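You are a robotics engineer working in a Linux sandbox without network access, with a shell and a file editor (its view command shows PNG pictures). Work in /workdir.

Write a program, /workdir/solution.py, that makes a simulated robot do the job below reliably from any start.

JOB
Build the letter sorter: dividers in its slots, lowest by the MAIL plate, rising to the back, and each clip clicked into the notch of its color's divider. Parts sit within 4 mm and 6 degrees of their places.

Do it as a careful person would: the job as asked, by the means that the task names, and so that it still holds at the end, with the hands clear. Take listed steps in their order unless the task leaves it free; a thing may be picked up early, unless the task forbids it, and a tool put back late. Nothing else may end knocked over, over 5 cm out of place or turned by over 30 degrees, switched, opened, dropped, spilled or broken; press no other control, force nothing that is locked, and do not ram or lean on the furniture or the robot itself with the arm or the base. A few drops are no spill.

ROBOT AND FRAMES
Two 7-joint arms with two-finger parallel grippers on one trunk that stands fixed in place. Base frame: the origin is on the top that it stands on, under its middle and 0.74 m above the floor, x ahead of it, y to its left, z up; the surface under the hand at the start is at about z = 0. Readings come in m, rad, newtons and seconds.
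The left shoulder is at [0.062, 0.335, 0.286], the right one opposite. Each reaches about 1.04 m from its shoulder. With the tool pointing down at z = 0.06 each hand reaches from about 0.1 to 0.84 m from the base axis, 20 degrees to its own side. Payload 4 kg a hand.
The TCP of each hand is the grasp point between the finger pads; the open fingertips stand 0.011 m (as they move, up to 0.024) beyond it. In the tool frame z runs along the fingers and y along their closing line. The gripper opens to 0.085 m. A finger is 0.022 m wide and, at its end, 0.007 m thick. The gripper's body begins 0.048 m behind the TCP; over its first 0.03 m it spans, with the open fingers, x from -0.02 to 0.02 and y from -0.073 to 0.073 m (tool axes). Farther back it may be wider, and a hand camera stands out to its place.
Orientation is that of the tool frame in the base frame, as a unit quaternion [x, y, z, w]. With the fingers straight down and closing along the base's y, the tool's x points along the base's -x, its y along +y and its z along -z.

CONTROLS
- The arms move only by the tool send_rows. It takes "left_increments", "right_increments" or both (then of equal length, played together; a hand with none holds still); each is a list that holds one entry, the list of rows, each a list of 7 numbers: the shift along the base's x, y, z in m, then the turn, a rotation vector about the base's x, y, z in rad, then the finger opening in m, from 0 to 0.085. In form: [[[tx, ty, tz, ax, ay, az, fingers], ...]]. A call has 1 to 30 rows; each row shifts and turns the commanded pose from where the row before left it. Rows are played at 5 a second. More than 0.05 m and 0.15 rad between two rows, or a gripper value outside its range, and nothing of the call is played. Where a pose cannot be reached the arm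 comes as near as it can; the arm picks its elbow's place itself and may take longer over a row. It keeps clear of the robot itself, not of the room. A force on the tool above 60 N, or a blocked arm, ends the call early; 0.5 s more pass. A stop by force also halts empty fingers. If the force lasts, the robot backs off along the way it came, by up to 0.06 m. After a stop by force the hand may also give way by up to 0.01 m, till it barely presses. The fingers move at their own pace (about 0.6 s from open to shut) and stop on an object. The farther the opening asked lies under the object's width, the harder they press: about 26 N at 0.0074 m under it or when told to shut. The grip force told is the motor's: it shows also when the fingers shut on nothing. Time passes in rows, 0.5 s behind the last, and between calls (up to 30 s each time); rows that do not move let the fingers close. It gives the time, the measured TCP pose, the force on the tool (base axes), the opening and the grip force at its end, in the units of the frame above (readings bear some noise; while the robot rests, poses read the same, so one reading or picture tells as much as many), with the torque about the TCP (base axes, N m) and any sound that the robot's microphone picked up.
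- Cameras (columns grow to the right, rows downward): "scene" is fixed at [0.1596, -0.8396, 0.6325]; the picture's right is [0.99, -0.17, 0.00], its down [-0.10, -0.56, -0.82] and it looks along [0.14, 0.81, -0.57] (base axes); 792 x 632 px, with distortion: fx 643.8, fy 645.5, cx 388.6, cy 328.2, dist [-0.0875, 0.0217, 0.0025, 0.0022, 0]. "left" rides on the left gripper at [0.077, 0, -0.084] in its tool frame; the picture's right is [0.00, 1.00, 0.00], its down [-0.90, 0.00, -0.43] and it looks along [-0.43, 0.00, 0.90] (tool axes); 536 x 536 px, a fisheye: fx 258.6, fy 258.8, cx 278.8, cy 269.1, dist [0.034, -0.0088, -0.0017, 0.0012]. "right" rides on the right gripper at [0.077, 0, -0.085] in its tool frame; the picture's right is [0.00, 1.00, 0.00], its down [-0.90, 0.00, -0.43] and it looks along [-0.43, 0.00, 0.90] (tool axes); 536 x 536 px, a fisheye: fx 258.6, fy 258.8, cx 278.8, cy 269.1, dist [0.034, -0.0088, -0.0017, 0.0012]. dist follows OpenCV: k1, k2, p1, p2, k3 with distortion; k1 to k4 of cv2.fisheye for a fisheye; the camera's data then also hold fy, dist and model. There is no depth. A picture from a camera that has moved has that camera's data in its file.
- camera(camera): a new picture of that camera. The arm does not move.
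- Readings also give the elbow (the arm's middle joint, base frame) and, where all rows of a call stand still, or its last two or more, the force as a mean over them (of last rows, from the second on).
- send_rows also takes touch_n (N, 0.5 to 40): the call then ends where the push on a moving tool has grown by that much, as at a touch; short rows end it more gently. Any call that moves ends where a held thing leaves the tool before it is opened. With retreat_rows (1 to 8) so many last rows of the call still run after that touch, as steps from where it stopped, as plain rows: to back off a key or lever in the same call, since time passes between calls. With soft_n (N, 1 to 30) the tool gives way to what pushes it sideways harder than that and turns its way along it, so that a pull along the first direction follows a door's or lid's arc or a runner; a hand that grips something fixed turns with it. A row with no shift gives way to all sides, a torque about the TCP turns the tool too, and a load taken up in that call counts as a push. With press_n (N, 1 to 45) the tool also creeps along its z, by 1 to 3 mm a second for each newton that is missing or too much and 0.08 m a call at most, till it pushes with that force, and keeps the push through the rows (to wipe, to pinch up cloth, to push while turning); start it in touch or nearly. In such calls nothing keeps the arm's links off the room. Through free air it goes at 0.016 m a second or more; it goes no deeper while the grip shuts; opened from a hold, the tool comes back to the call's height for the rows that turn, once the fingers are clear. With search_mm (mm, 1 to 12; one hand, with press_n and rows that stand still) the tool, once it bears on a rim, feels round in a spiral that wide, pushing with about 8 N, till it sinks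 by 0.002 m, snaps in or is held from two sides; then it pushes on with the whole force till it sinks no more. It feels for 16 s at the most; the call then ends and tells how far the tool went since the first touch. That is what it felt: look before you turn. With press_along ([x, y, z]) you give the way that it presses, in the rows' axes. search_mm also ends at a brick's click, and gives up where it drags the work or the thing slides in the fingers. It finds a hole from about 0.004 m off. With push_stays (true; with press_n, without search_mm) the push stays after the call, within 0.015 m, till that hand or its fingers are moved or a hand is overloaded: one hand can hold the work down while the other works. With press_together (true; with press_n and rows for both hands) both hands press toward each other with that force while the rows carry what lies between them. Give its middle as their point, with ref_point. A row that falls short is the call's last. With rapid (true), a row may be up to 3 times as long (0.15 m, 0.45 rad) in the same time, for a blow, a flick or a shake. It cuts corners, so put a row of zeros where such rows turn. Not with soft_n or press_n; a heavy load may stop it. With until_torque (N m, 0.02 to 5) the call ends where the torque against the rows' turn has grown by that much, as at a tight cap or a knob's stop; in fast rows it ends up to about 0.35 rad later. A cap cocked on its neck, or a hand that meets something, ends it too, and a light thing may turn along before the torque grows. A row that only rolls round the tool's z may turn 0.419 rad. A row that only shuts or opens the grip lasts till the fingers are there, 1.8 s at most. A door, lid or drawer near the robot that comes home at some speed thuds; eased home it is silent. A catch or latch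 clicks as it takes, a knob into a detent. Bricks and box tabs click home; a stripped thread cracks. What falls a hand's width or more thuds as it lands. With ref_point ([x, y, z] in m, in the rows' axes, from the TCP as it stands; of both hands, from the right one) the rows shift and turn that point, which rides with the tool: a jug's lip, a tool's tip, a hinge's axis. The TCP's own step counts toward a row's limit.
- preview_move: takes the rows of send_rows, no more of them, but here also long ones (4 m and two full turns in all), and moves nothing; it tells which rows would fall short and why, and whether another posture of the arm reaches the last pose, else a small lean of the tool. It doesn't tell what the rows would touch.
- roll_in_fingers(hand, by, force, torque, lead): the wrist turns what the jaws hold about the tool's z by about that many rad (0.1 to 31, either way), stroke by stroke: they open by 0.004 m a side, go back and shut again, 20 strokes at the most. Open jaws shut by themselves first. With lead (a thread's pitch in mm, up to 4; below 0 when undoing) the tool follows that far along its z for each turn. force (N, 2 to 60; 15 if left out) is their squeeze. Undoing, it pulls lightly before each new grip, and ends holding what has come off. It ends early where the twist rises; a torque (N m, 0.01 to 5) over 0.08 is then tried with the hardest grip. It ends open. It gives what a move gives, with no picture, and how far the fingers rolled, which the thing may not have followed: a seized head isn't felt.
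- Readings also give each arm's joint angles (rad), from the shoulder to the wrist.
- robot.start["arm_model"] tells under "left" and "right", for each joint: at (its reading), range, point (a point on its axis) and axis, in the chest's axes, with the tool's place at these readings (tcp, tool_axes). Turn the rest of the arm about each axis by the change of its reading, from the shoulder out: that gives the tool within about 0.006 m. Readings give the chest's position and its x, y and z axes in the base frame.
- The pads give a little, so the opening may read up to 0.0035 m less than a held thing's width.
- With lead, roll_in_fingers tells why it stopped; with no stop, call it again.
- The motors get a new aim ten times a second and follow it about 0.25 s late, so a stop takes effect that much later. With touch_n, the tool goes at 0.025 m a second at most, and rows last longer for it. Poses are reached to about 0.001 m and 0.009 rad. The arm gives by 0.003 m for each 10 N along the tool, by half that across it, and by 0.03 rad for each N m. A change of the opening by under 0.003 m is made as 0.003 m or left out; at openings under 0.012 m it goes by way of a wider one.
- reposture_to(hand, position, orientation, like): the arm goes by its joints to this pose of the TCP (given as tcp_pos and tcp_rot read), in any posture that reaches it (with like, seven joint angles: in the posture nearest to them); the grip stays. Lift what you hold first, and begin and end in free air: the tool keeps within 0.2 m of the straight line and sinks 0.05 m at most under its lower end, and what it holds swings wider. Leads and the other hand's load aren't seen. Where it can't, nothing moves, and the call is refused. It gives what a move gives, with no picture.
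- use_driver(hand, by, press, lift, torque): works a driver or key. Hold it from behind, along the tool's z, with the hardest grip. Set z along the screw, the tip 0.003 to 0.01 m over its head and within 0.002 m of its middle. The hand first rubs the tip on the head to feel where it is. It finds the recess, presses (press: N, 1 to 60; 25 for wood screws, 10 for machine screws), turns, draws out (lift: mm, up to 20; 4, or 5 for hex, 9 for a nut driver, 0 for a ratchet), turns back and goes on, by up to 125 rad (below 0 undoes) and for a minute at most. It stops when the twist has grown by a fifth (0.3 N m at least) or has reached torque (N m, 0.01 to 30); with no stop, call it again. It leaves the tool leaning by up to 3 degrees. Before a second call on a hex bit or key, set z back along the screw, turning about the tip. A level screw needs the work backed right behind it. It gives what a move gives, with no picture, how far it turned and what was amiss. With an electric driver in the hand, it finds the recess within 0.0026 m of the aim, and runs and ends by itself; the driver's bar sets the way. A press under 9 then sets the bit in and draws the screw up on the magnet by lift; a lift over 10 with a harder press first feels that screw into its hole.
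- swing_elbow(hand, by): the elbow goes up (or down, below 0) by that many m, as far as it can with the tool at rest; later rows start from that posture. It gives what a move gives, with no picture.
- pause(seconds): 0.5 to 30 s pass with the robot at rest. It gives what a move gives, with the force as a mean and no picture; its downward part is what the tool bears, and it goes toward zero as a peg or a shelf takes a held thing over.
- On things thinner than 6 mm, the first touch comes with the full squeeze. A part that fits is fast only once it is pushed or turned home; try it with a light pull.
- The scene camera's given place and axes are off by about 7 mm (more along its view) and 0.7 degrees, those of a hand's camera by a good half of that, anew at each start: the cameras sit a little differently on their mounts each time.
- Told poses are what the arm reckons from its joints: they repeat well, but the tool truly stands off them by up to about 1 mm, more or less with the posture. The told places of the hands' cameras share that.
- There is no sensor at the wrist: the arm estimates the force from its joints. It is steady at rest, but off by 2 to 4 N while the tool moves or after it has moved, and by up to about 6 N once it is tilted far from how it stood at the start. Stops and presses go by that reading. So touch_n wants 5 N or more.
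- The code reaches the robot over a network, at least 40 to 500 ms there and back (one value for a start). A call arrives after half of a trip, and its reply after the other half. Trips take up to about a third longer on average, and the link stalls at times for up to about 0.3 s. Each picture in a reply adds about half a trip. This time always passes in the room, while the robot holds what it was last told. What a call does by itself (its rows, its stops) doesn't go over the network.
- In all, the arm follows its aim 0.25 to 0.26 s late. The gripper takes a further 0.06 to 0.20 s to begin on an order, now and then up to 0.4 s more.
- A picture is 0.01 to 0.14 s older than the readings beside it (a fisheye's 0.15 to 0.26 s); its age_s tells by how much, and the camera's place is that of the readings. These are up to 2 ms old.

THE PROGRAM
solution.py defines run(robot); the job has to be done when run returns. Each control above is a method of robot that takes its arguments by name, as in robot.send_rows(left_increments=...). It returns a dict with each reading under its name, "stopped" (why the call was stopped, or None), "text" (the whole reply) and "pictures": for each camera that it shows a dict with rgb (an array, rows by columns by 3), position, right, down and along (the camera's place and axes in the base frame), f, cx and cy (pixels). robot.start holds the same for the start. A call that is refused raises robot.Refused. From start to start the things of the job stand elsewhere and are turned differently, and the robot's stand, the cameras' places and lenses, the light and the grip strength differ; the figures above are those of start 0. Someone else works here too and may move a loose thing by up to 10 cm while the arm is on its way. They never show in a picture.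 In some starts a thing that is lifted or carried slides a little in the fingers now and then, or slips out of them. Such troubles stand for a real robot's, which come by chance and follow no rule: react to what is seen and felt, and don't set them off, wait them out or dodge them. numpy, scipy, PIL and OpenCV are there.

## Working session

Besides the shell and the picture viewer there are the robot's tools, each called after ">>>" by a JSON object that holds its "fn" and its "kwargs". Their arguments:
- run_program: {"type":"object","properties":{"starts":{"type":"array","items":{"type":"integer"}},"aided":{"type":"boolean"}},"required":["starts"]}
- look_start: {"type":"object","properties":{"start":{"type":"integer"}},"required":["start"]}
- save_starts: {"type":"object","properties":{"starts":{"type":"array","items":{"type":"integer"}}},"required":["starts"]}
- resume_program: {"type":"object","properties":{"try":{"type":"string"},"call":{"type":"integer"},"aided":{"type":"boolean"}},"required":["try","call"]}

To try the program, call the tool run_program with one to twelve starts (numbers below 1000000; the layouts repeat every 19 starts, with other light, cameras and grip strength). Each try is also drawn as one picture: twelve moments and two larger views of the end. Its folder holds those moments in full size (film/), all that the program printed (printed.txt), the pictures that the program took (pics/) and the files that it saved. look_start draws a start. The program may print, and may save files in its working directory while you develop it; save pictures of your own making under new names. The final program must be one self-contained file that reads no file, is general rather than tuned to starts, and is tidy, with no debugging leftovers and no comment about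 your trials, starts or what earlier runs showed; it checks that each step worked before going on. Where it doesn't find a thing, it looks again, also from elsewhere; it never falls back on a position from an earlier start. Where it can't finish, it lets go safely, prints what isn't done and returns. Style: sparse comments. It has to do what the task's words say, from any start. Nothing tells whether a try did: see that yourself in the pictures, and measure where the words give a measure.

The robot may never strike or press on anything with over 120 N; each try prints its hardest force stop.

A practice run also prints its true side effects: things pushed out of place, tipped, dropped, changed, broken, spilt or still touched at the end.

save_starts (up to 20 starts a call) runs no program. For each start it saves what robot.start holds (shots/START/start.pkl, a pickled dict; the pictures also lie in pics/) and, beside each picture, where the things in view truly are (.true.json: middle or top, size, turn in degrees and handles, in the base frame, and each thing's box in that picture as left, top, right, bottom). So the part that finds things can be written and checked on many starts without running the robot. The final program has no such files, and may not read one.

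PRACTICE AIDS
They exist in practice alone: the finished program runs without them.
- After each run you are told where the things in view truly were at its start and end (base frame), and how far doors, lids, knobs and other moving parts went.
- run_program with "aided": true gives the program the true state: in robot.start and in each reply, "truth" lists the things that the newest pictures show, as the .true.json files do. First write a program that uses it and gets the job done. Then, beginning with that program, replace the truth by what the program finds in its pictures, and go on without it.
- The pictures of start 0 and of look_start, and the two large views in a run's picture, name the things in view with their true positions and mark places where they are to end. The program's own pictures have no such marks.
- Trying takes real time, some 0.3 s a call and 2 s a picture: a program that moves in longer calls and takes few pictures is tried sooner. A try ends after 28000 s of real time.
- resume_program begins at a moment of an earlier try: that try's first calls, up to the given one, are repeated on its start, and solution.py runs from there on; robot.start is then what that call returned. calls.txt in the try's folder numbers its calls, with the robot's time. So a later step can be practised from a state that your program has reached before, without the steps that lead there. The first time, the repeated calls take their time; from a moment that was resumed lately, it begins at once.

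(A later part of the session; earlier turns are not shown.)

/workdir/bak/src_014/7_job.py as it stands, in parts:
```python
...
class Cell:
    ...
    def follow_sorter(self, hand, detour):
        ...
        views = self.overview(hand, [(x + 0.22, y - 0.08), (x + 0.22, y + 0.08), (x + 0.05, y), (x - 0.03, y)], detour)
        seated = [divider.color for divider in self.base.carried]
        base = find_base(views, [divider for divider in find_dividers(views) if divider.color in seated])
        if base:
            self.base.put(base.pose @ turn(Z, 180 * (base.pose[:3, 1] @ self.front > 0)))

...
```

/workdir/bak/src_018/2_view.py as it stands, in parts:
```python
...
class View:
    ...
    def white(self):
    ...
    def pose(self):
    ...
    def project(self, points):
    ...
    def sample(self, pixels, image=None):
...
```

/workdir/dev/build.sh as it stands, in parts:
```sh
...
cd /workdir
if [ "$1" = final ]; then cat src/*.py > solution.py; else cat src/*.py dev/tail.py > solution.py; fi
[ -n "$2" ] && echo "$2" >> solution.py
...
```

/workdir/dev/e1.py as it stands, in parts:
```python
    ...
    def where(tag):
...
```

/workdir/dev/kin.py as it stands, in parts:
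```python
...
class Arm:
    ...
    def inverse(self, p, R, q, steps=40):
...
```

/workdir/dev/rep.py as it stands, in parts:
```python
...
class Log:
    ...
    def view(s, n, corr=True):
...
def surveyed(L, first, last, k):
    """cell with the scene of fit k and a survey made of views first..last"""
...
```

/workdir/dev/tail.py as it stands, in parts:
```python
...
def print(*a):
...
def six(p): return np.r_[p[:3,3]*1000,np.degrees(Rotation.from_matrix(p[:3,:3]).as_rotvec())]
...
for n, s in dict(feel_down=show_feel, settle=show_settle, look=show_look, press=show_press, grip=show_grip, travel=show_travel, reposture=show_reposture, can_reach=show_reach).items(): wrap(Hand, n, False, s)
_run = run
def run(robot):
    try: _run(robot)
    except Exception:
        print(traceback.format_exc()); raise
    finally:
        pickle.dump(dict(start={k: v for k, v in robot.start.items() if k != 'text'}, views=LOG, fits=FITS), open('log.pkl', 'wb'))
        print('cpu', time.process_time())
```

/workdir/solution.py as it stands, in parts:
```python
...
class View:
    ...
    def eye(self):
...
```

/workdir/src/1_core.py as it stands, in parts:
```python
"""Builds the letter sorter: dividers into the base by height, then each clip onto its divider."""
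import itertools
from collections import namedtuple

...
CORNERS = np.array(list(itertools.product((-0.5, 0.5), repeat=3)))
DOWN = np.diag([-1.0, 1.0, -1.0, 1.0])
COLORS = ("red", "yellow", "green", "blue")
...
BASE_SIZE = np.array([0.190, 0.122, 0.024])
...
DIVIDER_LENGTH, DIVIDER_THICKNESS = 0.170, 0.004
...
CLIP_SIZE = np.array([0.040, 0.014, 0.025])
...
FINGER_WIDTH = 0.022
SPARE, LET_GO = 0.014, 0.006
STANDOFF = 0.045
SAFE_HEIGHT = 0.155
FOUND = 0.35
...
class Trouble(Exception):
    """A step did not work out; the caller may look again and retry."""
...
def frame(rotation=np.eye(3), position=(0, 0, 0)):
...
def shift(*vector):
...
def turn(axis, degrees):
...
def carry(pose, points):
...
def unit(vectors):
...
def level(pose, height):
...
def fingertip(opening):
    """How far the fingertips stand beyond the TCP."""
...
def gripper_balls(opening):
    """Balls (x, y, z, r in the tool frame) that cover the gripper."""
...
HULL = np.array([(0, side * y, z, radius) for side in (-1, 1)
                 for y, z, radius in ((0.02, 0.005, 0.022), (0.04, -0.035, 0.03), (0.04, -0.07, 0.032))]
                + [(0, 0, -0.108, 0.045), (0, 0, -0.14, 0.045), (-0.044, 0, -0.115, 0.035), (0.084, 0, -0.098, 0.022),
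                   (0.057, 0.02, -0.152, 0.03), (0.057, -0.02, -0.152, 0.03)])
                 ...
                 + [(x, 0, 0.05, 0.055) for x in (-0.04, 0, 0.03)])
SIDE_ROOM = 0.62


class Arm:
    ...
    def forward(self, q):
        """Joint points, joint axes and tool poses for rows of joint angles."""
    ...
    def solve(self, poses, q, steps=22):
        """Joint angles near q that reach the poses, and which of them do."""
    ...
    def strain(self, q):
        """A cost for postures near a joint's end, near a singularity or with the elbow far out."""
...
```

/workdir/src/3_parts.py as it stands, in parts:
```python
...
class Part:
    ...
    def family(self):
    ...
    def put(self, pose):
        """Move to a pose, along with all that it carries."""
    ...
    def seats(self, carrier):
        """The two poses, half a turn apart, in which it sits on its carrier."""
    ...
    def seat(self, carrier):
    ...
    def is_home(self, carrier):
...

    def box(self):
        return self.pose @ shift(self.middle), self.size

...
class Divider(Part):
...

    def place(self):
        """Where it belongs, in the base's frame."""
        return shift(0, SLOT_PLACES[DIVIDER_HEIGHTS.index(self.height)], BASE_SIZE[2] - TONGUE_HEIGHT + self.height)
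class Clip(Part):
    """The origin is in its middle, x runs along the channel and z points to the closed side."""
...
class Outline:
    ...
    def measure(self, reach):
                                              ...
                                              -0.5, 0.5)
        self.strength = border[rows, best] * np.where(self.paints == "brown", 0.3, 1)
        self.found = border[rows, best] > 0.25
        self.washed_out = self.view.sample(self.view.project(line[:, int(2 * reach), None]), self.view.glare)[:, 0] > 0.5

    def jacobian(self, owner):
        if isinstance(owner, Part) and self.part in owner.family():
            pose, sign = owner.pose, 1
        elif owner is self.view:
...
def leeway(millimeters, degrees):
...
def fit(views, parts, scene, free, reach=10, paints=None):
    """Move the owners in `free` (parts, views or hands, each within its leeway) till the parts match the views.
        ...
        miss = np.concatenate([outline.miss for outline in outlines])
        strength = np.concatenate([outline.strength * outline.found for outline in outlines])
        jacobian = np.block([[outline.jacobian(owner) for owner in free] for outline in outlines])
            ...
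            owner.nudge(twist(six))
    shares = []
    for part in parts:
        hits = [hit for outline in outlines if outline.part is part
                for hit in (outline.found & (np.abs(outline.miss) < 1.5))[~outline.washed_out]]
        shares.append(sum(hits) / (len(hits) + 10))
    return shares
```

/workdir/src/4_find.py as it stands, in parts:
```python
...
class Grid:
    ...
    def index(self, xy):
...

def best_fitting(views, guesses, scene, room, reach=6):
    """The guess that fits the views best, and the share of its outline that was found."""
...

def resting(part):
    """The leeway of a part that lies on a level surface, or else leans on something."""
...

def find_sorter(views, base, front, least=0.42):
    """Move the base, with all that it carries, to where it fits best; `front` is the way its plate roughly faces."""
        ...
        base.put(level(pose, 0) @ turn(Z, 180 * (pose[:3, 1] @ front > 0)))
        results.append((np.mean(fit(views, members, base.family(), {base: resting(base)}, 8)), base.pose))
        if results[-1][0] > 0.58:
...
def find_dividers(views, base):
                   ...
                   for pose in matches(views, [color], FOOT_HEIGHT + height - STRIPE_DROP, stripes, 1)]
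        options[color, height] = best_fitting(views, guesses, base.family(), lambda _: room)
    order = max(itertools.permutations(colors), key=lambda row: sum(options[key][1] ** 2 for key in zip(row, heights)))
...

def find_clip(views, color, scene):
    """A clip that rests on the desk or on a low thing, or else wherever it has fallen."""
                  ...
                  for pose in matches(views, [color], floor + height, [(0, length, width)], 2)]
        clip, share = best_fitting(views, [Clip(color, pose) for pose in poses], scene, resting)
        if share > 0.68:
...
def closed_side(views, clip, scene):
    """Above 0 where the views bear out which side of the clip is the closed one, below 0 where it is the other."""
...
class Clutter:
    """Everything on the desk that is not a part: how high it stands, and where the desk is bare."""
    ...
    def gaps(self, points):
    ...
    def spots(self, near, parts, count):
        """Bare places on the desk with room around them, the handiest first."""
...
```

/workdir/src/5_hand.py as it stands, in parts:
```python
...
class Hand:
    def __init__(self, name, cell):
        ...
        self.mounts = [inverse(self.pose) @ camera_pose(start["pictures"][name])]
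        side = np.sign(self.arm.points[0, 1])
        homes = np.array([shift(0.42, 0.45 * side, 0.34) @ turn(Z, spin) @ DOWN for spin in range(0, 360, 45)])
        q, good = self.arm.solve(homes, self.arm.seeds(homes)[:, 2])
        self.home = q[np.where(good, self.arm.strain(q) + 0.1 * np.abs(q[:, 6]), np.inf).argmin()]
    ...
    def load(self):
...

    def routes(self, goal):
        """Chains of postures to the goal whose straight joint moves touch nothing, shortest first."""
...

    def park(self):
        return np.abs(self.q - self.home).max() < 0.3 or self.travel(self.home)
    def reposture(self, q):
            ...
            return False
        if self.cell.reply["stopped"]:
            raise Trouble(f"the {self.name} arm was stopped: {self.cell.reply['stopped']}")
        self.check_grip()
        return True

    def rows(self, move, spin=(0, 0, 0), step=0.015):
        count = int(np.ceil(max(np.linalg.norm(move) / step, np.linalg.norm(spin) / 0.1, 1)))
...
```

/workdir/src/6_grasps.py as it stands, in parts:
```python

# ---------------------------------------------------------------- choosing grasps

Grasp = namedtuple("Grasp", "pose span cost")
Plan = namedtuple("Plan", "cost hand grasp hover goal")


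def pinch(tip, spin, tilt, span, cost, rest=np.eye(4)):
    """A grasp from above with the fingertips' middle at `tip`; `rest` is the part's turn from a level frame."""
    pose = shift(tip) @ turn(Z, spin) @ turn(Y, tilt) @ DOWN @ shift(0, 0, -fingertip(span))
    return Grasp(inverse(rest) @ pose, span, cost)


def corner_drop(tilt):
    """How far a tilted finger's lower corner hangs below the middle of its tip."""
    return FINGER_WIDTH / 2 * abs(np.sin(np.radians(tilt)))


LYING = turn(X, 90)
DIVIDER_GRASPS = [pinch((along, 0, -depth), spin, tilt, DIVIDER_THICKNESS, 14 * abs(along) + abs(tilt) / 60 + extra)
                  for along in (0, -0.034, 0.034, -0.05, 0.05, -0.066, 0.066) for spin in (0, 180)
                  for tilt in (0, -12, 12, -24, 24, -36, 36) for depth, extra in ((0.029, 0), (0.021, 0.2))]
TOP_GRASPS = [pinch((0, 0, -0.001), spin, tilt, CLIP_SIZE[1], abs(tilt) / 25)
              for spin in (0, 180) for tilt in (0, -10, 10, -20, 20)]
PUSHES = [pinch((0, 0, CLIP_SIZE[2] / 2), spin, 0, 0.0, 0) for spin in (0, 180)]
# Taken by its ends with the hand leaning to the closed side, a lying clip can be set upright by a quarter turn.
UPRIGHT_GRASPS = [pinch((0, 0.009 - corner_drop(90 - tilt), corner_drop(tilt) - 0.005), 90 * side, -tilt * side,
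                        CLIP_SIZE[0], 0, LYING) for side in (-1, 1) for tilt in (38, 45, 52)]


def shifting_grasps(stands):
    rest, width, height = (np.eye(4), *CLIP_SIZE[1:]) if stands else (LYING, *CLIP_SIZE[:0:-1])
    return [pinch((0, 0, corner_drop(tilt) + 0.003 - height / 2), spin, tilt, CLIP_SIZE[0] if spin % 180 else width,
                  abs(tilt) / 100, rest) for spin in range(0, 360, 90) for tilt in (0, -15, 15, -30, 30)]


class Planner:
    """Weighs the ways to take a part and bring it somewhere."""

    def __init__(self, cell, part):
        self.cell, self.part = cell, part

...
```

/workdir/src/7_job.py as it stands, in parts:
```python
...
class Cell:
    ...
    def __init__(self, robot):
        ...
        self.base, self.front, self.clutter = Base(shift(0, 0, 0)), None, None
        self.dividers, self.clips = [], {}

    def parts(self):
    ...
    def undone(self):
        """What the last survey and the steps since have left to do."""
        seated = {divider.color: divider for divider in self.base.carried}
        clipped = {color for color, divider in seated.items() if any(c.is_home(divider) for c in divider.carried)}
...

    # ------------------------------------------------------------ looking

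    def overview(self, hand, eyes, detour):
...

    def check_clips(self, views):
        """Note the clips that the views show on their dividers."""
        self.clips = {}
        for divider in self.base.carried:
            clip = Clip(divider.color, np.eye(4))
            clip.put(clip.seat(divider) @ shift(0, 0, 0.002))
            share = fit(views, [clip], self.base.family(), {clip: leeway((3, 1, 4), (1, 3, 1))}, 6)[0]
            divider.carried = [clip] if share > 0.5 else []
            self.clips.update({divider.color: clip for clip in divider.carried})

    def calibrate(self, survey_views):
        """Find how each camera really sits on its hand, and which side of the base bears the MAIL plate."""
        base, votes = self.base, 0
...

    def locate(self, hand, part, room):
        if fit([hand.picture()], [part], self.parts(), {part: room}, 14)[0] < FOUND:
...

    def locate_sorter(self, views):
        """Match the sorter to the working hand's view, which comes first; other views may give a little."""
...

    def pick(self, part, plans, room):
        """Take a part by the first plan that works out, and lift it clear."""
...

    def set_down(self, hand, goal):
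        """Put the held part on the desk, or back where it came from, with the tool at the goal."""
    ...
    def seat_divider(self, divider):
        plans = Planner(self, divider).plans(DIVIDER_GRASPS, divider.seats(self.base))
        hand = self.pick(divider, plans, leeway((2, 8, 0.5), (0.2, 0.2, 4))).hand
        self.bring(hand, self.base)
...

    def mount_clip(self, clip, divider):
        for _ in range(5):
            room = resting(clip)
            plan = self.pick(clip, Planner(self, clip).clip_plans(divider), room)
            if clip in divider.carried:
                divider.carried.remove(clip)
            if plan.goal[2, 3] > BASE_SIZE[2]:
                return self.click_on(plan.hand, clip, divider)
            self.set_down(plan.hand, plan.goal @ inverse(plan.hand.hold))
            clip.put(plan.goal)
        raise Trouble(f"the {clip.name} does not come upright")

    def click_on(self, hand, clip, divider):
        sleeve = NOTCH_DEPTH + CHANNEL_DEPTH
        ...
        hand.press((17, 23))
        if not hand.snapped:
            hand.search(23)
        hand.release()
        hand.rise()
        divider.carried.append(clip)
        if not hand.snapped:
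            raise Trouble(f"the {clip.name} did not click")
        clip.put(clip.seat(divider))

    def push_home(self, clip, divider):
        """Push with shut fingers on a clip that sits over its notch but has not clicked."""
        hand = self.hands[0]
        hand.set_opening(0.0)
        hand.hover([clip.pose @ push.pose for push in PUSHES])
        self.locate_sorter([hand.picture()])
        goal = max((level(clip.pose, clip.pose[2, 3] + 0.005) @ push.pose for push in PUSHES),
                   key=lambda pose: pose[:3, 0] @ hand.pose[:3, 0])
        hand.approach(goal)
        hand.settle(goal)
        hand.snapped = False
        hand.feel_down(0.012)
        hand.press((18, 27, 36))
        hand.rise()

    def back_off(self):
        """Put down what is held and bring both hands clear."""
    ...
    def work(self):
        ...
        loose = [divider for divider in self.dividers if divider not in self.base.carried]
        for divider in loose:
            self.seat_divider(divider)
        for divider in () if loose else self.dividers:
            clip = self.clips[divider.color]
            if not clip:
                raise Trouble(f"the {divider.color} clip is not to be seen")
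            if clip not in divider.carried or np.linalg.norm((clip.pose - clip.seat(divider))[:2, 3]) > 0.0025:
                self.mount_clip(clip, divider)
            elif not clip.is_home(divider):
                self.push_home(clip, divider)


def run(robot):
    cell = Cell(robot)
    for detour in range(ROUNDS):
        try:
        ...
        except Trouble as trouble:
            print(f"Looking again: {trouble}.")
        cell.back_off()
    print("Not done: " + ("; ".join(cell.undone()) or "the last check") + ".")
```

View /workdir/tmp/a.png

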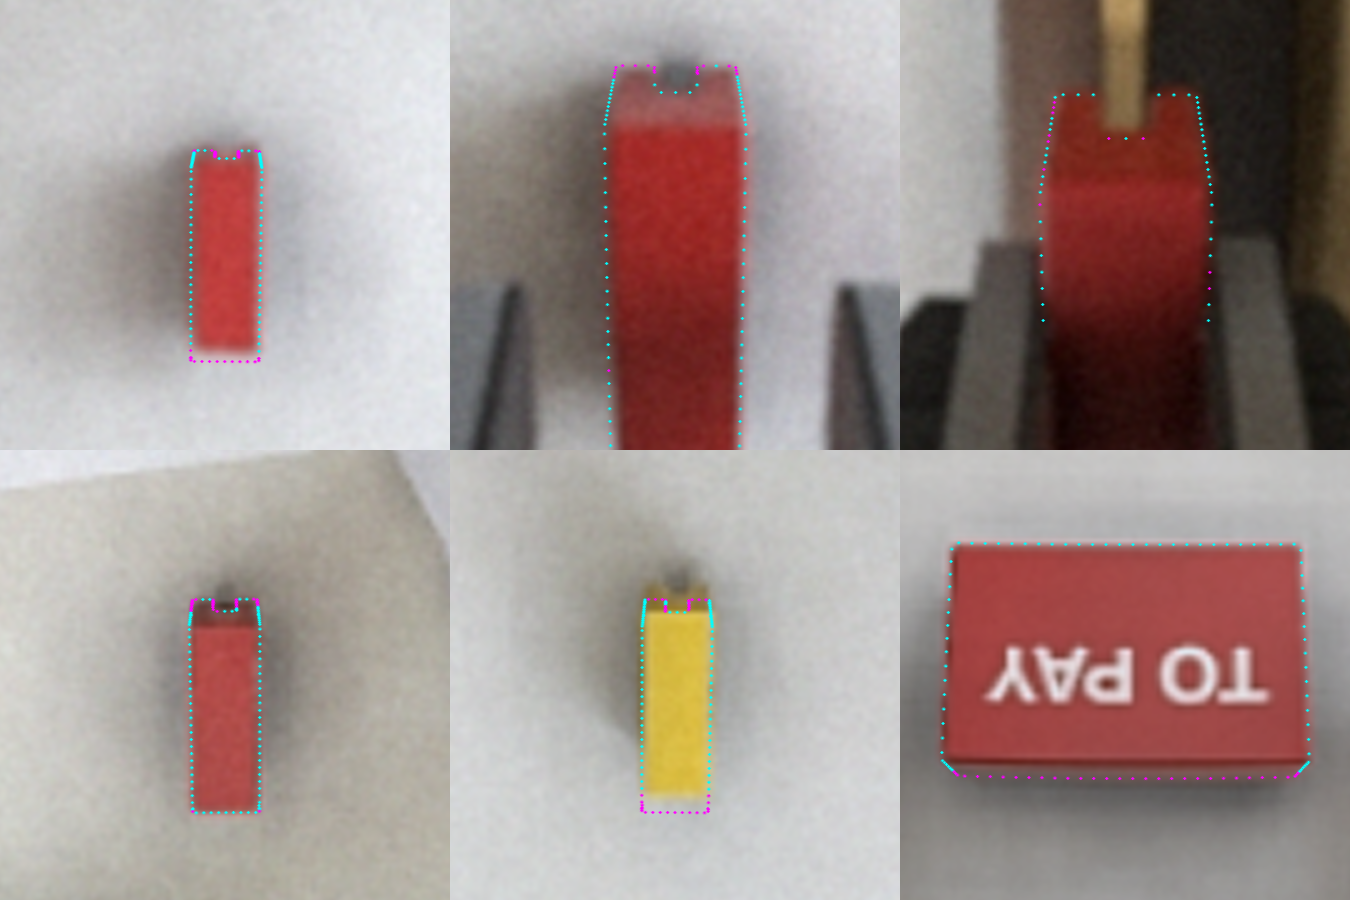

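```bash
cd /workdir && cat > dev/ed.py <<'E'
def sub(p, a, b, n=1):
    p='/workdir/'+p; s=open(p).read(); assert s.count(a)>=1, (p,a); open(p,'w').write(s.replace(a,b) if n==0 else s.replace(a,b,n))
def between(p, a, b, new):
    p='/workdir/'+p; s=open(p).read(); i=s.index(a); j=s.index(b,i) if b else len(s); open(p,'w').write(s[:i]+new+s[j:])
E
python - <<'E'
exec(open('/workdir/dev/ed.py').read())
sub('src/2_view.py','''        self.glare = (np.median(self.rgb, axis=2) > 245).astype(np.float32)
        self.rgb /= self.white()
''','''        white = self.white()
        self.glare = (np.median(self.rgb, axis=2) > min(1.15 * white.mean(), 250)).astype(np.float32)
        self.rgb /= white
''')
between('src/3_parts.py','''        self.strength = border[rows, best]''','''    def jacobian''','''        self.found = border[rows, best] > 0.25
        washed_out = self.view.sample(self.view.project(line[:, int(2 * reach), None]), self.view.glare)[:, 0] > 0.5
        self.length = np.linalg.norm(np.cross(along, unit(rays)), axis=1) * (self.found | ~washed_out)
        self.strength = self.found * self.length * border[rows, best] * np.where(self.paints == "brown", 0.3, 1)

''')
sub('src/3_parts.py','np.concatenate([outline.strength * outline.found for outline in outlines])','np.concatenate([outline.strength for outline in outlines])')
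between('src/3_parts.py','''    shares = []''',None,'''    shares = []
    for part in parts:
        own = [outline for outline in outlines if outline.part is part]
        in_place = sum(outline.length @ (outline.found & (np.abs(outline.miss) < 1.5)) for outline in own)
        shares.append(in_place / (sum(outline.length.sum() for outline in own) + 8))
    return shares
''')
E
cd dev && cat > t17.py <<'E'
exec(open('/workdir/dev/rep.py').read())
import time
for run in ('018_start13','018_start14','018_start15','018_start16','017_start9'):
    L=Log(run); out=[]
    for k,F in enumerate(L.D['fits']):
        if F['parts'][0][0]=='Clip' and F['parts'][0][3][2,3]<0.03:
            V,P,S=L.fit(k,False); b=P[0].pose.copy(); sh=fit(V,P,S,{P[0]:resting(P[0])},14)[0]
            if sh>0.2: out.append('%s%s %.2f/%.2f %s'%(P[0].color[0],'xyz'[np.abs(P[0].up).argmax()],sh,closed_side(V,P[0],S), np.round(six(inverse(b)@P[0].pose)[0],1)))
    print(run,' | '.join(out))
E
python t17.py
```

```text
018_start13 ry 0.93/0.45 -0.1 | ry 0.91/0.61 -0.7 | rz 0.70/0.12 -0.9 | rz 0.75/0.13 1.6 | yy 0.86/0.32 -1.5 | yy 0.91/0.32 0.6 | yy 0.84/0.20 -2.2 | yy 0.57/0.09 0.3 | yy 0.83/0.20 0.8 | yy 0.59/0.05 0.3 | yy 0.85/0.24 0.4 | yy 0.56/0.09 0.8 | yy 0.81/0.18 1.4 | yy 0.57/0.07 0.2
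018_start14 ry 0.90/0.34 1.1 | ry 0.89/0.36 1.1 | ry 0.91/0.09 -0.2 | rz 0.78/0.17 -0.4 | rz 0.86/0.18 -0.5 | yy 0.89/0.29 0.9 | yy 0.91/0.10 0.1 | yz 0.67/0.07 -0.1 | yz 0.86/0.22 -3.8 | gy 0.91/0.56 0.1 | gy 0.91/0.32 0.2
018_start15 ry 0.89/0.78 -0.1 | ry 0.63/0.74 -0.5 | rz 0.73/0.16 0.0 | rz 0.86/0.18 -1.0 | yy 0.90/0.50 0.8 | yy 0.77/0.62 0.2 | yz 0.85/0.07 1.0 | yz 0.91/0.21 -0.7 | gy 0.91/0.50 0.5 | gy 0.91/0.19 0.0 | gy 0.91/0.37 -0.6 | gy 0.91/0.10 0.2 | gz 0.89/0.17 0.4 | gz 0.91/0.18 -1.5 | by 0.89/0.53 -0.1 | by 0.90/0.38 -2.3 | by 0.91/0.72 3.8 | by 0.84/0.67 -0.5 | bz 0.90/0.17 0.9 | bz 0.91/0.20 -0.7
018_start16 ry 0.91/0.70 0.1 | ry 0.92/0.37 -0.1 | ry 0.91/0.55 1.1 | ry 0.91/0.70 -0.7 | rz 0.85/0.15 -0.2 | rz 0.91/0.20 0.9 | rz 0.88/0.15 0.4 | rz 0.91/0.21 0.5 | yy 0.91/0.68 -0.1 | yy 0.76/0.55 -0.1 | yy 0.89/0.79 0.1 | yy 0.80/0.59 -0.6 | yz 0.83/0.14 -0.9 | yz 0.86/0.20 -0.5 | yz 0.80/0.07 0.4 | yz 0.90/0.08 -0.2 | gy 0.92/0.51 0.1 | gy 0.90/0.24 -0.7 | gy 0.91/0.75 -0.6 | gy 0.91/0.75 -0.6
017_start9 ry 0.90/0.38 0.1 | ry 0.90/0.30 0.2 | ry 0.91/0.59 0.2 | ry 0.64/0.55 -0.7 | rz 0.84/0.18 0.8 | rz 0.83/0.16 0.4 | rz 0.90/0.30 1.1 | rz 0.77/0.15 -2.4 | rz 0.86/0.20 0.8 | rz 0.83/0.16 -1.3 | rz 0.90/0.20 -0.0 | rz 0.66/0.16 -0.2 | rz 0.82/0.18 1.2 | rz 0.73/0.16 -1.3 | rz 0.82/0.19 0.9 | rz 0.78/0.15 1.0 | rz 0.75/0.19 -0.1 | rz 0.83/0.16 1.1 | rz 0.91/0.20 0.1 | rz 0.82/0.16 0.3 | rz 0.90/0.19 -0.4 | rz 0.81/0.16 0.3 | rz 0.91/0.18 -0.2 | rz 0.85/0.16 0.5 | rz 0.91/0.21 -0.3
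```

```bash
cd /workdir && python - <<'E'
exec(open('/workdir/dev/ed.py').read())
sub('src/5_hand.py','''        side = np.sign(self.arm.points[0, 1])
        homes = np.array([shift(0.42, 0.45 * side, 0.34) @ turn(Z, spin) @ DOWN for spin in range(0, 360, 45)])
''','''        homes = np.array([shift(PARKING[name]) @ turn(Z, spin) @ DOWN for spin in range(0, 360, 45)])
''')
sub('src/1_core.py','SIDE_ROOM = 0.62\n','SIDE_ROOM = 0.62\nPARKING = {"right": (0.4, -0.6, 0.44), "left": (0.42, 0.45, 0.38)}\n')
between('src/5_hand.py','    def routes(self, goal):','    def park(self):','''    def waypoints(self, goal, tool, other):
        """The present posture, the goal, and postures in free air that may lie on a way between them."""
        line = np.linspace(self.q, goal, 5)
        poses = self.arm.forward(line)[2]
        targets = [frame(pose[:3, :3], place)
                   for pose, (x, y, z) in zip(poses, np.linspace(poses[0, :3, 3], poses[-1, :3, 3], len(line)))
                   for place in ((x, y, z + 0.06), (x, y, max(z, 0.33)), (x + 0.08, 0.85 * y, max(z, 0.3)),
                                 (0.38, 0.7 * y, 0.28), (0.4, 0.5 * (y + self.arm.points[0, 1]), 0.38))]
        vias, good = self.arm.solve(np.array(targets), np.repeat(line, len(targets) // len(line), 0))
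        good &= np.isfinite(self.arm.strain(vias)) & (self.room(vias, tool, other) > 0)
        return np.vstack([self.q, goal, self.home, vias[good]])

    def travel(self, goal):
        """Go to a posture by the shortest chain of joint moves that touch nothing; False where there is none."""
        tool, other = np.vstack([HULL, self.load()]), self.other.body()
        nodes = self.waypoints(goal, tool, other)
        lengths = np.abs(nodes[:, None] - nodes).max(2) + 0.3
        passable = functools.cache(lambda a, b: self.passable(nodes[a], nodes[b], tool, other))
        here, refusals = 0, 0
        while here != 1:
            onward, legs = dijkstra(lengths.T, indices=1, return_predecessors=True)[1], []
            if onward[here] < 0 or refusals > 12:
                return False
            node = here
            while node != 1:
                legs.append((node, onward[node]))
                node = onward[node]
            blocked = next((leg for leg in legs if not passable(*leg)), None)
            if not blocked and self.reposture(nodes[onward[here]]):
                here = onward[here]
            else:
                lengths[blocked or legs[0]] = np.inf
                refusals += not blocked
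        return True

''')
sub('src/1_core.py','import itertools\n','import functools\nimport itertools\n')
sub('src/5_hand.py','''        if self.cell.reply["stopped"]:
            raise Trouble(f"the {self.name} arm was stopped: {self.cell.reply['stopped']}")
        self.check_grip()
''','''        self.check_grip()
        if self.cell.reply["stopped"]:
            raise Trouble(f"the {self.name} arm was stopped: {self.cell.reply['stopped']}")
''')

open('/workdir/src/6_grasps.py','w').write('''

# ---------------------------------------------------------------- choosing grasps

Grasp = namedtuple("Grasp", "pose span cost")
Plan = namedtuple("Plan", "cost hand grasp opening hover goal")


def pinches(tip, up, toward, tilt, span, cost):
    """Both grasps with the fingertips' middle at `tip` and the hand leaning from `up` toward another axis."""
    back, closing = np.cos(np.radians(tilt)) * up + np.sin(np.radians(tilt)) * toward, np.cross(up, toward)
    return [Grasp(frame(np.column_stack([np.cross(back, y), y, -back]), tip + fingertip(span) * back), span, cost)
            for y in (closing, -closing)]


def corner_drop(tilt):
    """How far a tilted finger's lower corner hangs below the middle of its tip."""
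    return FINGER_WIDTH / 2 * abs(np.sin(np.radians(tilt)))


def clip_extent(axis):
    return CLIP_SIZE @ np.abs(axis)


def deep_as_may_be(up, tilt, clearance):
    """The fingertips' offset from a clip's middle that keeps them clear of what it rests on."""
    return up * max(corner_drop(tilt) + clearance - clip_extent(up) / 2, -0.004)


def next_up(up):
    """Which of a clip's axes is to point up after the next quarter turn."""
    return Y if up[2] < 0 else Z


def onward_grasps(up):
    """A standing clip is taken from the top; any other with the hand leaning, to be tipped by a quarter turn."""
    if up[2] > 0:
        return [grasp for tilt in (0, -10, 10, -20, 20)
                for grasp in pinches(-0.001 * Z, Z, X, tilt, CLIP_SIZE[1], abs(tilt) / 25)]
    then = next_up(up)
    return [grasp for tilt in (38, 45, 52)
            for grasp in pinches(deep_as_may_be(up, tilt, 0.002) + deep_as_may_be(then, 90 - tilt, 0.0035),
                                 up, then, tilt, clip_extent(np.cross(up, then)), 0)]


def shifting_grasps(up):
    return [grasp for toward in (np.roll(up, 1), np.roll(up, 2)) for tilt in (0, -15, 15, -30, 30)
            for grasp in pinches(deep_as_may_be(up, tilt, 0.003), up, toward, tilt, clip_extent(np.cross(up, toward)),
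                                 abs(tilt) / 100)]


PUSHES = pinches(CLIP_SIZE[2] / 2 * Z, Z, X, 0, 0.0, 0)
DIVIDER_GRASPS = [grasp for along in (0, -0.034, 0.034, -0.05, 0.05, -0.066, 0.066)
                  for tilt in (0, -12, 12, -24, 24, -36, 36) for depth, extra in ((0.029, 0), (0.021, 0.2))
                  for grasp in pinches(along * X - depth * Z, Z, X, tilt, DIVIDER_THICKNESS,
                                       14 * abs(along) + abs(tilt) / 60 + extra)]


class Planner:
    """Weighs the ways to take a part and bring it somewhere."""

    def __init__(self, cell, part):
        self.cell, self.part = cell, part

    def crowding(self, tools, opening, but):
        """A cost for how near the gripper comes to other things on its ways to and from each pose."""
        balls = gripper_balls(opening)
        centers, back = ball_centers(tools, balls), -STANDOFF * tools[:, None, :3, 2]
        cost = 25 * np.clip(0.035 - bottom(tools, HULL[HULL[:, 2] < -0.08]), 0, None)
        parts, clutter = np.full((2, len(tools)), np.inf)
        for offset in (*np.outer((0, 0.01, 0.02, 0.035, 0.05, 0.07, 0.09, 0.11), Z), back / 2, back, back + 0.03 * Z):
            parts = np.minimum(parts, (self.cell.part_gaps(centers + offset, but) - balls[:, 3]).min(1))
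            clutter = np.minimum(clutter, (self.cell.clutter.gaps(centers + offset) - balls[:, 3]).min(1))
        cost += 120 * np.clip(0.008 - parts, 0, None) + 100 * np.clip(0.018 - clutter, 0, None)
        return np.where((parts > 0.0005) & (clutter > -0.008) & (bottom(tools, balls) > 0.0005), cost, np.inf)

    def costs(self, poses, grasps, spare, but=()):
        """The cost and the posture above for each hand, pose of the part and grasp, opened by `spare`."""
        tools = np.array(poses)[:, None] @ np.array([grasp.pose for grasp in grasps])
        spans = np.array([grasp.span for grasp in grasps])
        crowding = np.zeros(tools.shape[:2])
        for span in set(spans):
            chosen = tools[:, spans == span].reshape(-1, 4, 4)
            crowding[:, spans == span] = self.crowding(chosen, span + spare, [self.part, *but]).reshape(len(poses), -1)
        free = np.isfinite(crowding)
        cost, hovers = np.full((2, *free.shape), np.inf), np.zeros((2, *free.shape, 7))
        lift = SAFE_HEIGHT - carry(poses[0], self.part.middle + self.part.size * CORNERS)[:, 2].min()
        for k, hand in enumerate(self.cell.hands if free.any() else ()):
            hovers[k, free], cost[k, free] = hand.postures(tools[free], hand.other.body(parked=True), lift)
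        return cost + crowding, hovers

    def whim(self, *shape):
        """Random costs that grow with the setbacks, so that what has failed is not tried the same way forever."""
        return 0.7 * self.cell.setbacks * self.cell.random.random(shape)

    def plans(self, grasps, goals, onward=0.0, but=(), spares=(SPARE, LET_GO)):
        """The plans, cheapest first; `onward` is what it costs to go on from each goal."""
        for spare in spares:
            take, hovers = self.costs([self.part.pose], grasps, spare)
            usable = np.flatnonzero(np.isfinite(take[:, 0]).any(0))
            if len(usable):
                break
        onward = onward + self.whim(len(goals))
        worthy = np.flatnonzero(np.isfinite(onward))
        if not len(usable) or not len(worthy):
            return []
        total = self.costs(goals[worthy], [grasps[k] for k in usable], min(spare, LET_GO), but)[0]
        total += take[:, :, usable] + onward[worthy, None] + self.whim(2, 1, len(usable)) + (SPARE - spare) * 100
        plans = [Plan(total[h, :, column].min() + grasps[k].cost, hand, grasps[k], grasps[k].span + spare,
                      hovers[h, 0, k], goals[worthy[total[h, :, column].argmin()]])
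                 for h, hand in enumerate(self.cell.hands) for column, k in enumerate(usable)]
        return sorted((plan for plan in plans if np.isfinite(plan.cost)), key=lambda plan: plan.cost)

    def plans_to_desk(self, grasps, up, count, extra=0.0):
        """Plans that set the clip on a free spot, with that axis up, so that it can be taken on from there."""
        rest = frame(np.array([np.roll(up, 1), np.cross(up, np.roll(up, 1)), up]), clip_extent(up) / 2 * Z)
        others = [part for part in self.cell.parts() if part is not self.part]
        goals = np.array([shift(*spot, 0) @ turn(Z, yaw) @ rest for yaw in range(0, 360, 30)
                          for spot in self.cell.clutter.spots(self.part.pose[:3, 3], others, count)])
        if not len(goals):
            return []
        following = onward_grasps(up)
        onward = (self.costs(goals, following, SPARE)[0] + [grasp.cost for grasp in following]).min((0, 2))
        return self.plans(grasps, goals, onward + extra)

    def clip_plans(self, divider):
        """A standing clip goes to its divider and any other is tipped, unless it had better be shifted first."""
        up = self.part.up
        for count in (5, 16):
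            if up[2] > 0:
                plans = self.plans(onward_grasps(up), self.part.seats(divider), but=self.cell.dividers)
            else:
                plans = self.plans_to_desk(onward_grasps(up), next_up(up), count)
            if not plans or plans[0].cost > 2:
                plans += self.plans_to_desk(shifting_grasps(up), up, count, extra=2)
            if plans:
                break
        return sorted(plans, key=lambda plan: plan.cost)
''')

sub('src/7_job.py','''        self.dividers, self.clips = [], {}
''','''        self.dividers, self.clips, self.clicked = [], {}, set()
        self.setbacks, self.random = 0, np.random.default_rng(0)
''')
between('src/7_job.py','''        seated = {divider.color: divider''','''
    # ------------------------------------------------------------ looking''','''        seated = [divider.color for divider in self.base.carried]
        return ([f"the {color} divider is not in its slot" for color in COLORS if color not in seated]
                + [f"the {color} clip is not clicked on" for color in COLORS if color not in self.clicked])
''')
between('src/7_job.py','    def check_clips','    def calibrate','''    def check_clips(self, views):
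        """Note the clips that the views show in their notches; only those can count as clicked."""
        self.clips = {}
        for divider in self.base.carried:
            clip = Clip(divider.color, np.eye(4))
            clip.put(clip.seat(divider) @ shift(0, 0, 0.002))
            share = fit(views, [clip], self.base.family(), {clip: leeway((3, 1, 4), (1, 3, 1))}, 6)[0]
            divider.carried = [clip] if share > 0.5 and clip.is_home(divider) else []
            self.clips.update({divider.color: clip for clip in divider.carried})
        self.clicked &= set(self.clips)

''')
between('src/7_job.py','    def locate(self','    def locate_sorter','''    def locate(self, hand, part, least):
        """Refine a loose part's pose from the hand's view."""
        view = hand.picture()
        if fit([view], [part], self.parts(), {part: part.play()}, 14)[0] < least:
            raise Trouble(f"the {part.name} is not where it was")
        return view

''')
between('src/7_job.py','    def pick(self','    def set_down','''    def reach_for(self, part, plans):
        """Bring a hand above the part by the first plan that works out."""
        for plan in plans[:6]:
            plan.hand.set_opening(plan.opening)
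            if plan.hand.other.park() and plan.hand.travel(plan.hover):
                self.locate(plan.hand, part, FOUND)
                if plan.hand.can_reach(part.pose @ plan.grasp.pose):
                    return plan
        raise Trouble(f"no hand can reach the {part.name}")

    def pick(self, part, plans):
        """Take a part and lift it clear."""
        plan = self.reach_for(part, plans)
        hand, before = plan.hand, plan.grasp.pose @ shift(0, 0, -STANDOFF)
        hand.approach(part.pose @ before)
        view = self.locate(hand, part, FOUND)
        if isinstance(part, Clip) and closed_side([view], part, self.parts()) < -0.1:
            raise Trouble(f"the {part.name} is the other way round")
        hand.settle(part.pose @ before)
        hand.approach(part.pose @ plan.grasp.pose)
        hand.settle(part.pose @ plan.grasp.pose)
        hand.grip(part, plan.grasp.span)
        hand.rise()
        return plan

''')
sub('src/7_job.py','hand = self.pick(divider, plans, leeway((2, 8, 0.5), (0.2, 0.2, 4))).hand','hand = self.pick(divider, plans).hand')
between('src/7_job.py','    def mount_clip','    def click_on','''    def mount_clip(self, clip, divider):
        for _ in range(6):
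            plan = self.pick(clip, Planner(self, clip).clip_plans(divider))
            if plan.goal[2, 3] > BASE_SIZE[2]:
                return self.click_on(plan.hand, clip, divider)
            self.set_down(plan.hand, plan.goal @ inverse(plan.hand.hold))
            clip.put(plan.goal)
        raise Trouble(f"the {clip.name} does not come upright")

''')
between('src/7_job.py','''        divider.carried.append(clip)
        if not hand.snapped''','    def back_off','''        if not hand.snapped:
            raise Trouble(f"the {clip.name} did not click")
        clip.put(clip.seat(divider))
        divider.carried = [clip]
        self.clicked.add(clip.color)

    def push_home(self, clip):
        """Push with shut fingers on a clip that sits in its notch but was not heard to click."""
        plan = self.reach_for(clip, Planner(self, clip).plans(PUSHES, clip.pose[None], spares=[0.0]))
        hand, goal = plan.hand, level(clip.pose, clip.pose[2, 3] + 0.006) @ plan.grasp.pose
        hand.approach(goal)
        hand.settle(goal)
        hand.snapped = False
        touched = hand.feel_down(0.014) < 0.011
        if touched:
            hand.press((18, 27, 36))
        hand.rise()
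        if not touched:
            raise Trouble(f"the {clip.name} is not to be felt")
        self.clicked.add(clip.color)

''')
between('src/7_job.py','''        for divider in loose:''','''

def run''','''        for divider in loose:
            self.seat_divider(divider)
            self.setbacks = 0
        for divider in () if loose else self.dividers:
            clip = self.clips[divider.color]
            if not clip:
                raise Trouble(f"the {divider.color} clip is not to be seen")
            if clip.color in self.clicked:
                continue
            if clip in divider.carried:
                self.push_home(clip)
            else:
                self.mount_clip(clip, divider)
            self.setbacks = 0
''')
sub('src/7_job.py','''            print(f"Looking again: {trouble}.")
''','''            print(f"Looking again: {trouble}.")
            cell.setbacks += 1
''')
sub('src/6_grasps.py','0.7 * self.cell.setbacks *','0.7 * np.clip(self.cell.setbacks - 1, 0, 4) *')

# leeway of a resting part belongs to the part
between('src/4_find.py','def resting(part):','def find_sorter','')
between('src/4_find.py','def best_fitting','def find_sorter','''def best_fitting(views, guesses, scene, room=None):
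    """The guess that fits the views best, and the share of its outline that was found."""
    shares = [fit(views, [part], scene, {part: part.play() if room is None else room}, 6)[0] for part in guesses]
    return (guesses[np.argmax(shares)], max(shares)) if shares else (None, 0)


''')
sub('src/4_find.py','{base: resting(base)}','{base: base.play()}')
sub('src/4_find.py','base.family(), lambda _: room)','base.family(), room)')
sub('src/4_find.py',', scene, resting)',', scene)')
sub('src/3_parts.py','''    def box(self):
''','''    def play(self):
        """How far it may be off its pose, as it rests on a level surface or else leans on something."""
        if self.pose[2, :3] @ self.up < 0.995:
            return leeway(3, 3)
        return leeway(10 - 9 * np.abs(self.up), 0.3 + 10 * np.abs(self.up))

    def box(self):
''')
sub('src/3_parts.py','''    def place(self):
        """Where it belongs, in the base's frame."""''','''    def play(self):
        return leeway((2, 8, 0.5), (0.2, 0.2, 4)) if self.pose[2, 2] > 0.999 else super().play()

    def place(self):
        """Where it belongs, in the base's frame."""''')
sub('dev/tail.py','''_run = run
def run(robot):
''','''_run = run
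def run(robot):
    _rp = robot.reposture_to
    def reposture_to(**k):
        try: return _rp(**k)
        except robot.Refused as e: print('       why:', str(e)[:260]); raise
    robot.reposture_to = reposture_to
''')
E
grep -n "resting" src/*.py; dev/build.sh dev "ROUNDS=7"; cd dev; cat > t13.py <<'E'
exec(open('/workdir/dev/rep.py').read())
import time
def setq(c,h,q):
    q=np.array(q); p=h.arm.forward(q)[2][0]; c.reply=dict(c.reply); c.reply[h.name+'_joint angles']=q; c.reply[h.name+'_tcp_pos']=p[:3,3]; c.reply[h.name+'_tcp_rot']=Rotation.from_matrix(p[:3,:3]).as_quat()
def rp(h,q): setq(h.cell,h,q); print('   via',np.round(h.pose[:3,3],2),end=''); return True
Hand.reposture=rp
for run,a,b,k in (('018_start14',66,74,48),('018_start16',56,64,46),('018_start13',60,68,55)):
    L=Log(run); c,V=surveyed(L,a,b,k); c.clutter=Clutter(V,c.parts())
    for h in c.hands: setq(c,h,h.home); print(h.home,h.pose[:3,3])
    for d in c.dividers:
        clip=c.clips[d.color]
        if clip.pose[2,3]>0.03: continue
        t=time.time(); pl=Planner(c,clip).clip_plans(d); print(d.color,clip.up,np.round(clip.pose[:2,3],2),len(pl),'%.1f s'%(time.time()-t),[(round(p.cost,2),p.hand.name,p.opening,np.round(p.goal[:3,3],2),np.round(p.goal[2,:3])) for p in pl[:1]])
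        h=pl[0].hand; t=time.time(); print(h.travel(pl[0].hover),h.park(),'%.1f s'%(time.time()-t))
    h=c.hands[1]
    for g in ([ 1.14,1.11,-0.58,0.71,0.9,0.85,2.5 ],[1.28,1.03,0.22,0.78,-0.6,0.77,-2.48]): t=time.time(); print(h.travel(np.array(g)),h.park(),'%.1f s'%(time.time()-t))
E
python t13.py
```

```text
1735 solution.py
[-0.65  0.3   0.03  1.07 -0.01  1.77 -0.1 ] [ 0.4  -0.6   0.44]
[-0.38  0.16 -0.07  1.45  0.01  1.53  0.31] [0.42 0.45 0.38]
yellow [0. 1. 0.] [ 0.25 -0.41] 4 2.5 s [(np.float64(0.61), 'right', np.float64(0.054), array([ 0.33, -0.49,  0.01]), array([0., 0., 1.]))]
   via [ 0.26 -0.43  0.18]   via [ 0.4  -0.6   0.44]True True 0.0 s
green [0. 1. 0.] [ 0.35 -0.3 ] 18 4.8 s [(np.float64(2.2), 'right', np.float64(0.054), array([ 0.3 , -0.5 ,  0.01]), array([0., 1., 0.]))]
   via [ 0.35 -0.29  0.18]   via [ 0.4  -0.6   0.44]True True 0.0 s
blue [0. 1. 0.] [ 0.25 -0.32] 8 2.5 s [(np.float64(0.88), 'right', np.float64(0.054), array([ 0.29, -0.5 ,  0.01]), array([0., 0., 1.]))]
   via [ 0.25 -0.31  0.18]   via [ 0.4  -0.6   0.44]True True 0.0 s
   via [ 0.43 -0.21  0.3 ]   via [ 0.33 -0.48  0.19]   via [ 0.38 -0.17  0.28]   via [0.42 0.45 0.38]True True 0.0 s
   via [ 0.41 -0.21  0.3 ]   via [ 0.29 -0.49  0.19]   via [0.39 0.22 0.33]   via [0.42 0.45 0.38]True True 0.0 s
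[-0.65  0.3   0.04  1.07 -0.01  1.77 -0.1 ] [ 0.4  -0.6   0.44]
[-0.38  0.16 -0.07  1.45  0.01  1.53  0.31] [0.42 0.45 0.38]
red [0. 0. 1.] [ 0.17 -0.1 ] 14 0.1 s [(np.float64(0.46), 'left', np.float64(0.028), array([0.22, 0.14, 0.07]), array([-0.,  0.,  1.]))]
   via [ 0.17 -0.1   0.19]   via [0.42 0.45 0.38]True True 0.0 s
yellow [0. 1. 0.] [ 0.22 -0.37] 8 2.4 s [(np.float64(0.38), 'left', np.float64(0.054), array([ 0.24, -0.29,  0.01]), array([0., 0., 1.]))]
   via [0.38 0.03 0.28]   via [ 0.23 -0.36  0.18]   via [0.37 0.25 0.39]   via [0.42 0.45 0.38]True True 0.0 s
green [0. 1. 0.] [ 0.32 -0.32] 20 4.0 s [(np.float64(2.49), 'left', np.float64(0.054), array([ 0.24, -0.28,  0.01]), array([0., 1., 0.]))]
   via [0.4  0.29 0.38]   via [ 0.32 -0.32  0.18]   via [0.4  0.29 0.38]   via [0.42 0.45 0.38]True True 0.0 s
blue [0. 1. 0.] [ 0.21 -0.2 ] 21 4.5 s [(np.float64(2.06), 'left', np.float64(0.054), array([ 0.19, -0.03,  0.01]), array([0., 1., 0.]))]
   via [ 0.21 -0.2   0.18]   via [0.42 0.45 0.38]True True 0.0 s
   via [ 0.43 -0.21  0.3 ]   via [ 0.33 -0.48  0.19]   via [ 0.38 -0.17  0.28]   via [0.42 0.45 0.38]True True 0.0 s
   via [ 0.36 -0.02  0.34]   via [ 0.29 -0.49  0.19]   via [0.39 0.22 0.33]   via [0.42 0.45 0.38]True True 0.0 s
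[-0.65  0.3   0.04  1.07 -0.01  1.77 -0.1 ] [ 0.4  -0.6   0.44]
[-0.38  0.16 -0.07  1.45  0.01  1.53  0.31] [0.42 0.45 0.38]
yellow [0. 1. 0.] [ 0.16 -0.16] 8 2.6 s [(np.float64(0.32), 'left', np.float64(0.054), array([ 0.2 , -0.23,  0.01]), array([0., 0., 1.]))]
   via [ 0.18 -0.16  0.18]   via [0.42 0.45 0.38]True True 0.0 s
green [0. 1. 0.] [ 0.28 -0.23] 18 4.4 s [(np.float64(2.06), 'left', np.float64(0.054), array([ 0.23, -0.31,  0.01]), array([0., 1., 0.]))]
   via [ 0.28 -0.23  0.18]   via [0.42 0.45 0.38]True True 0.0 s
blue [0. 1. 0.] [ 0.26 -0.14] 2 2.4 s [(np.float64(1.1), 'left', np.float64(0.054), array([ 0.36, -0.15,  0.01]), array([0., 0., 1.]))]
   via [0.4  0.32 0.38]   via [ 0.25 -0.13  0.18]   via [0.4  0.32 0.38]   via [0.42 0.45 0.38]True True 0.0 s
   via [ 0.43 -0.21  0.3 ]   via [ 0.33 -0.48  0.19]   via [ 0.38 -0.17  0.28]   via [0.42 0.45 0.38]True True 0.0 s
   via [ 0.41 -0.21  0.3 ]   via [ 0.29 -0.49  0.19]   via [0.39 0.22 0.33]   via [0.42 0.45 0.38]True True 0.0 s
```

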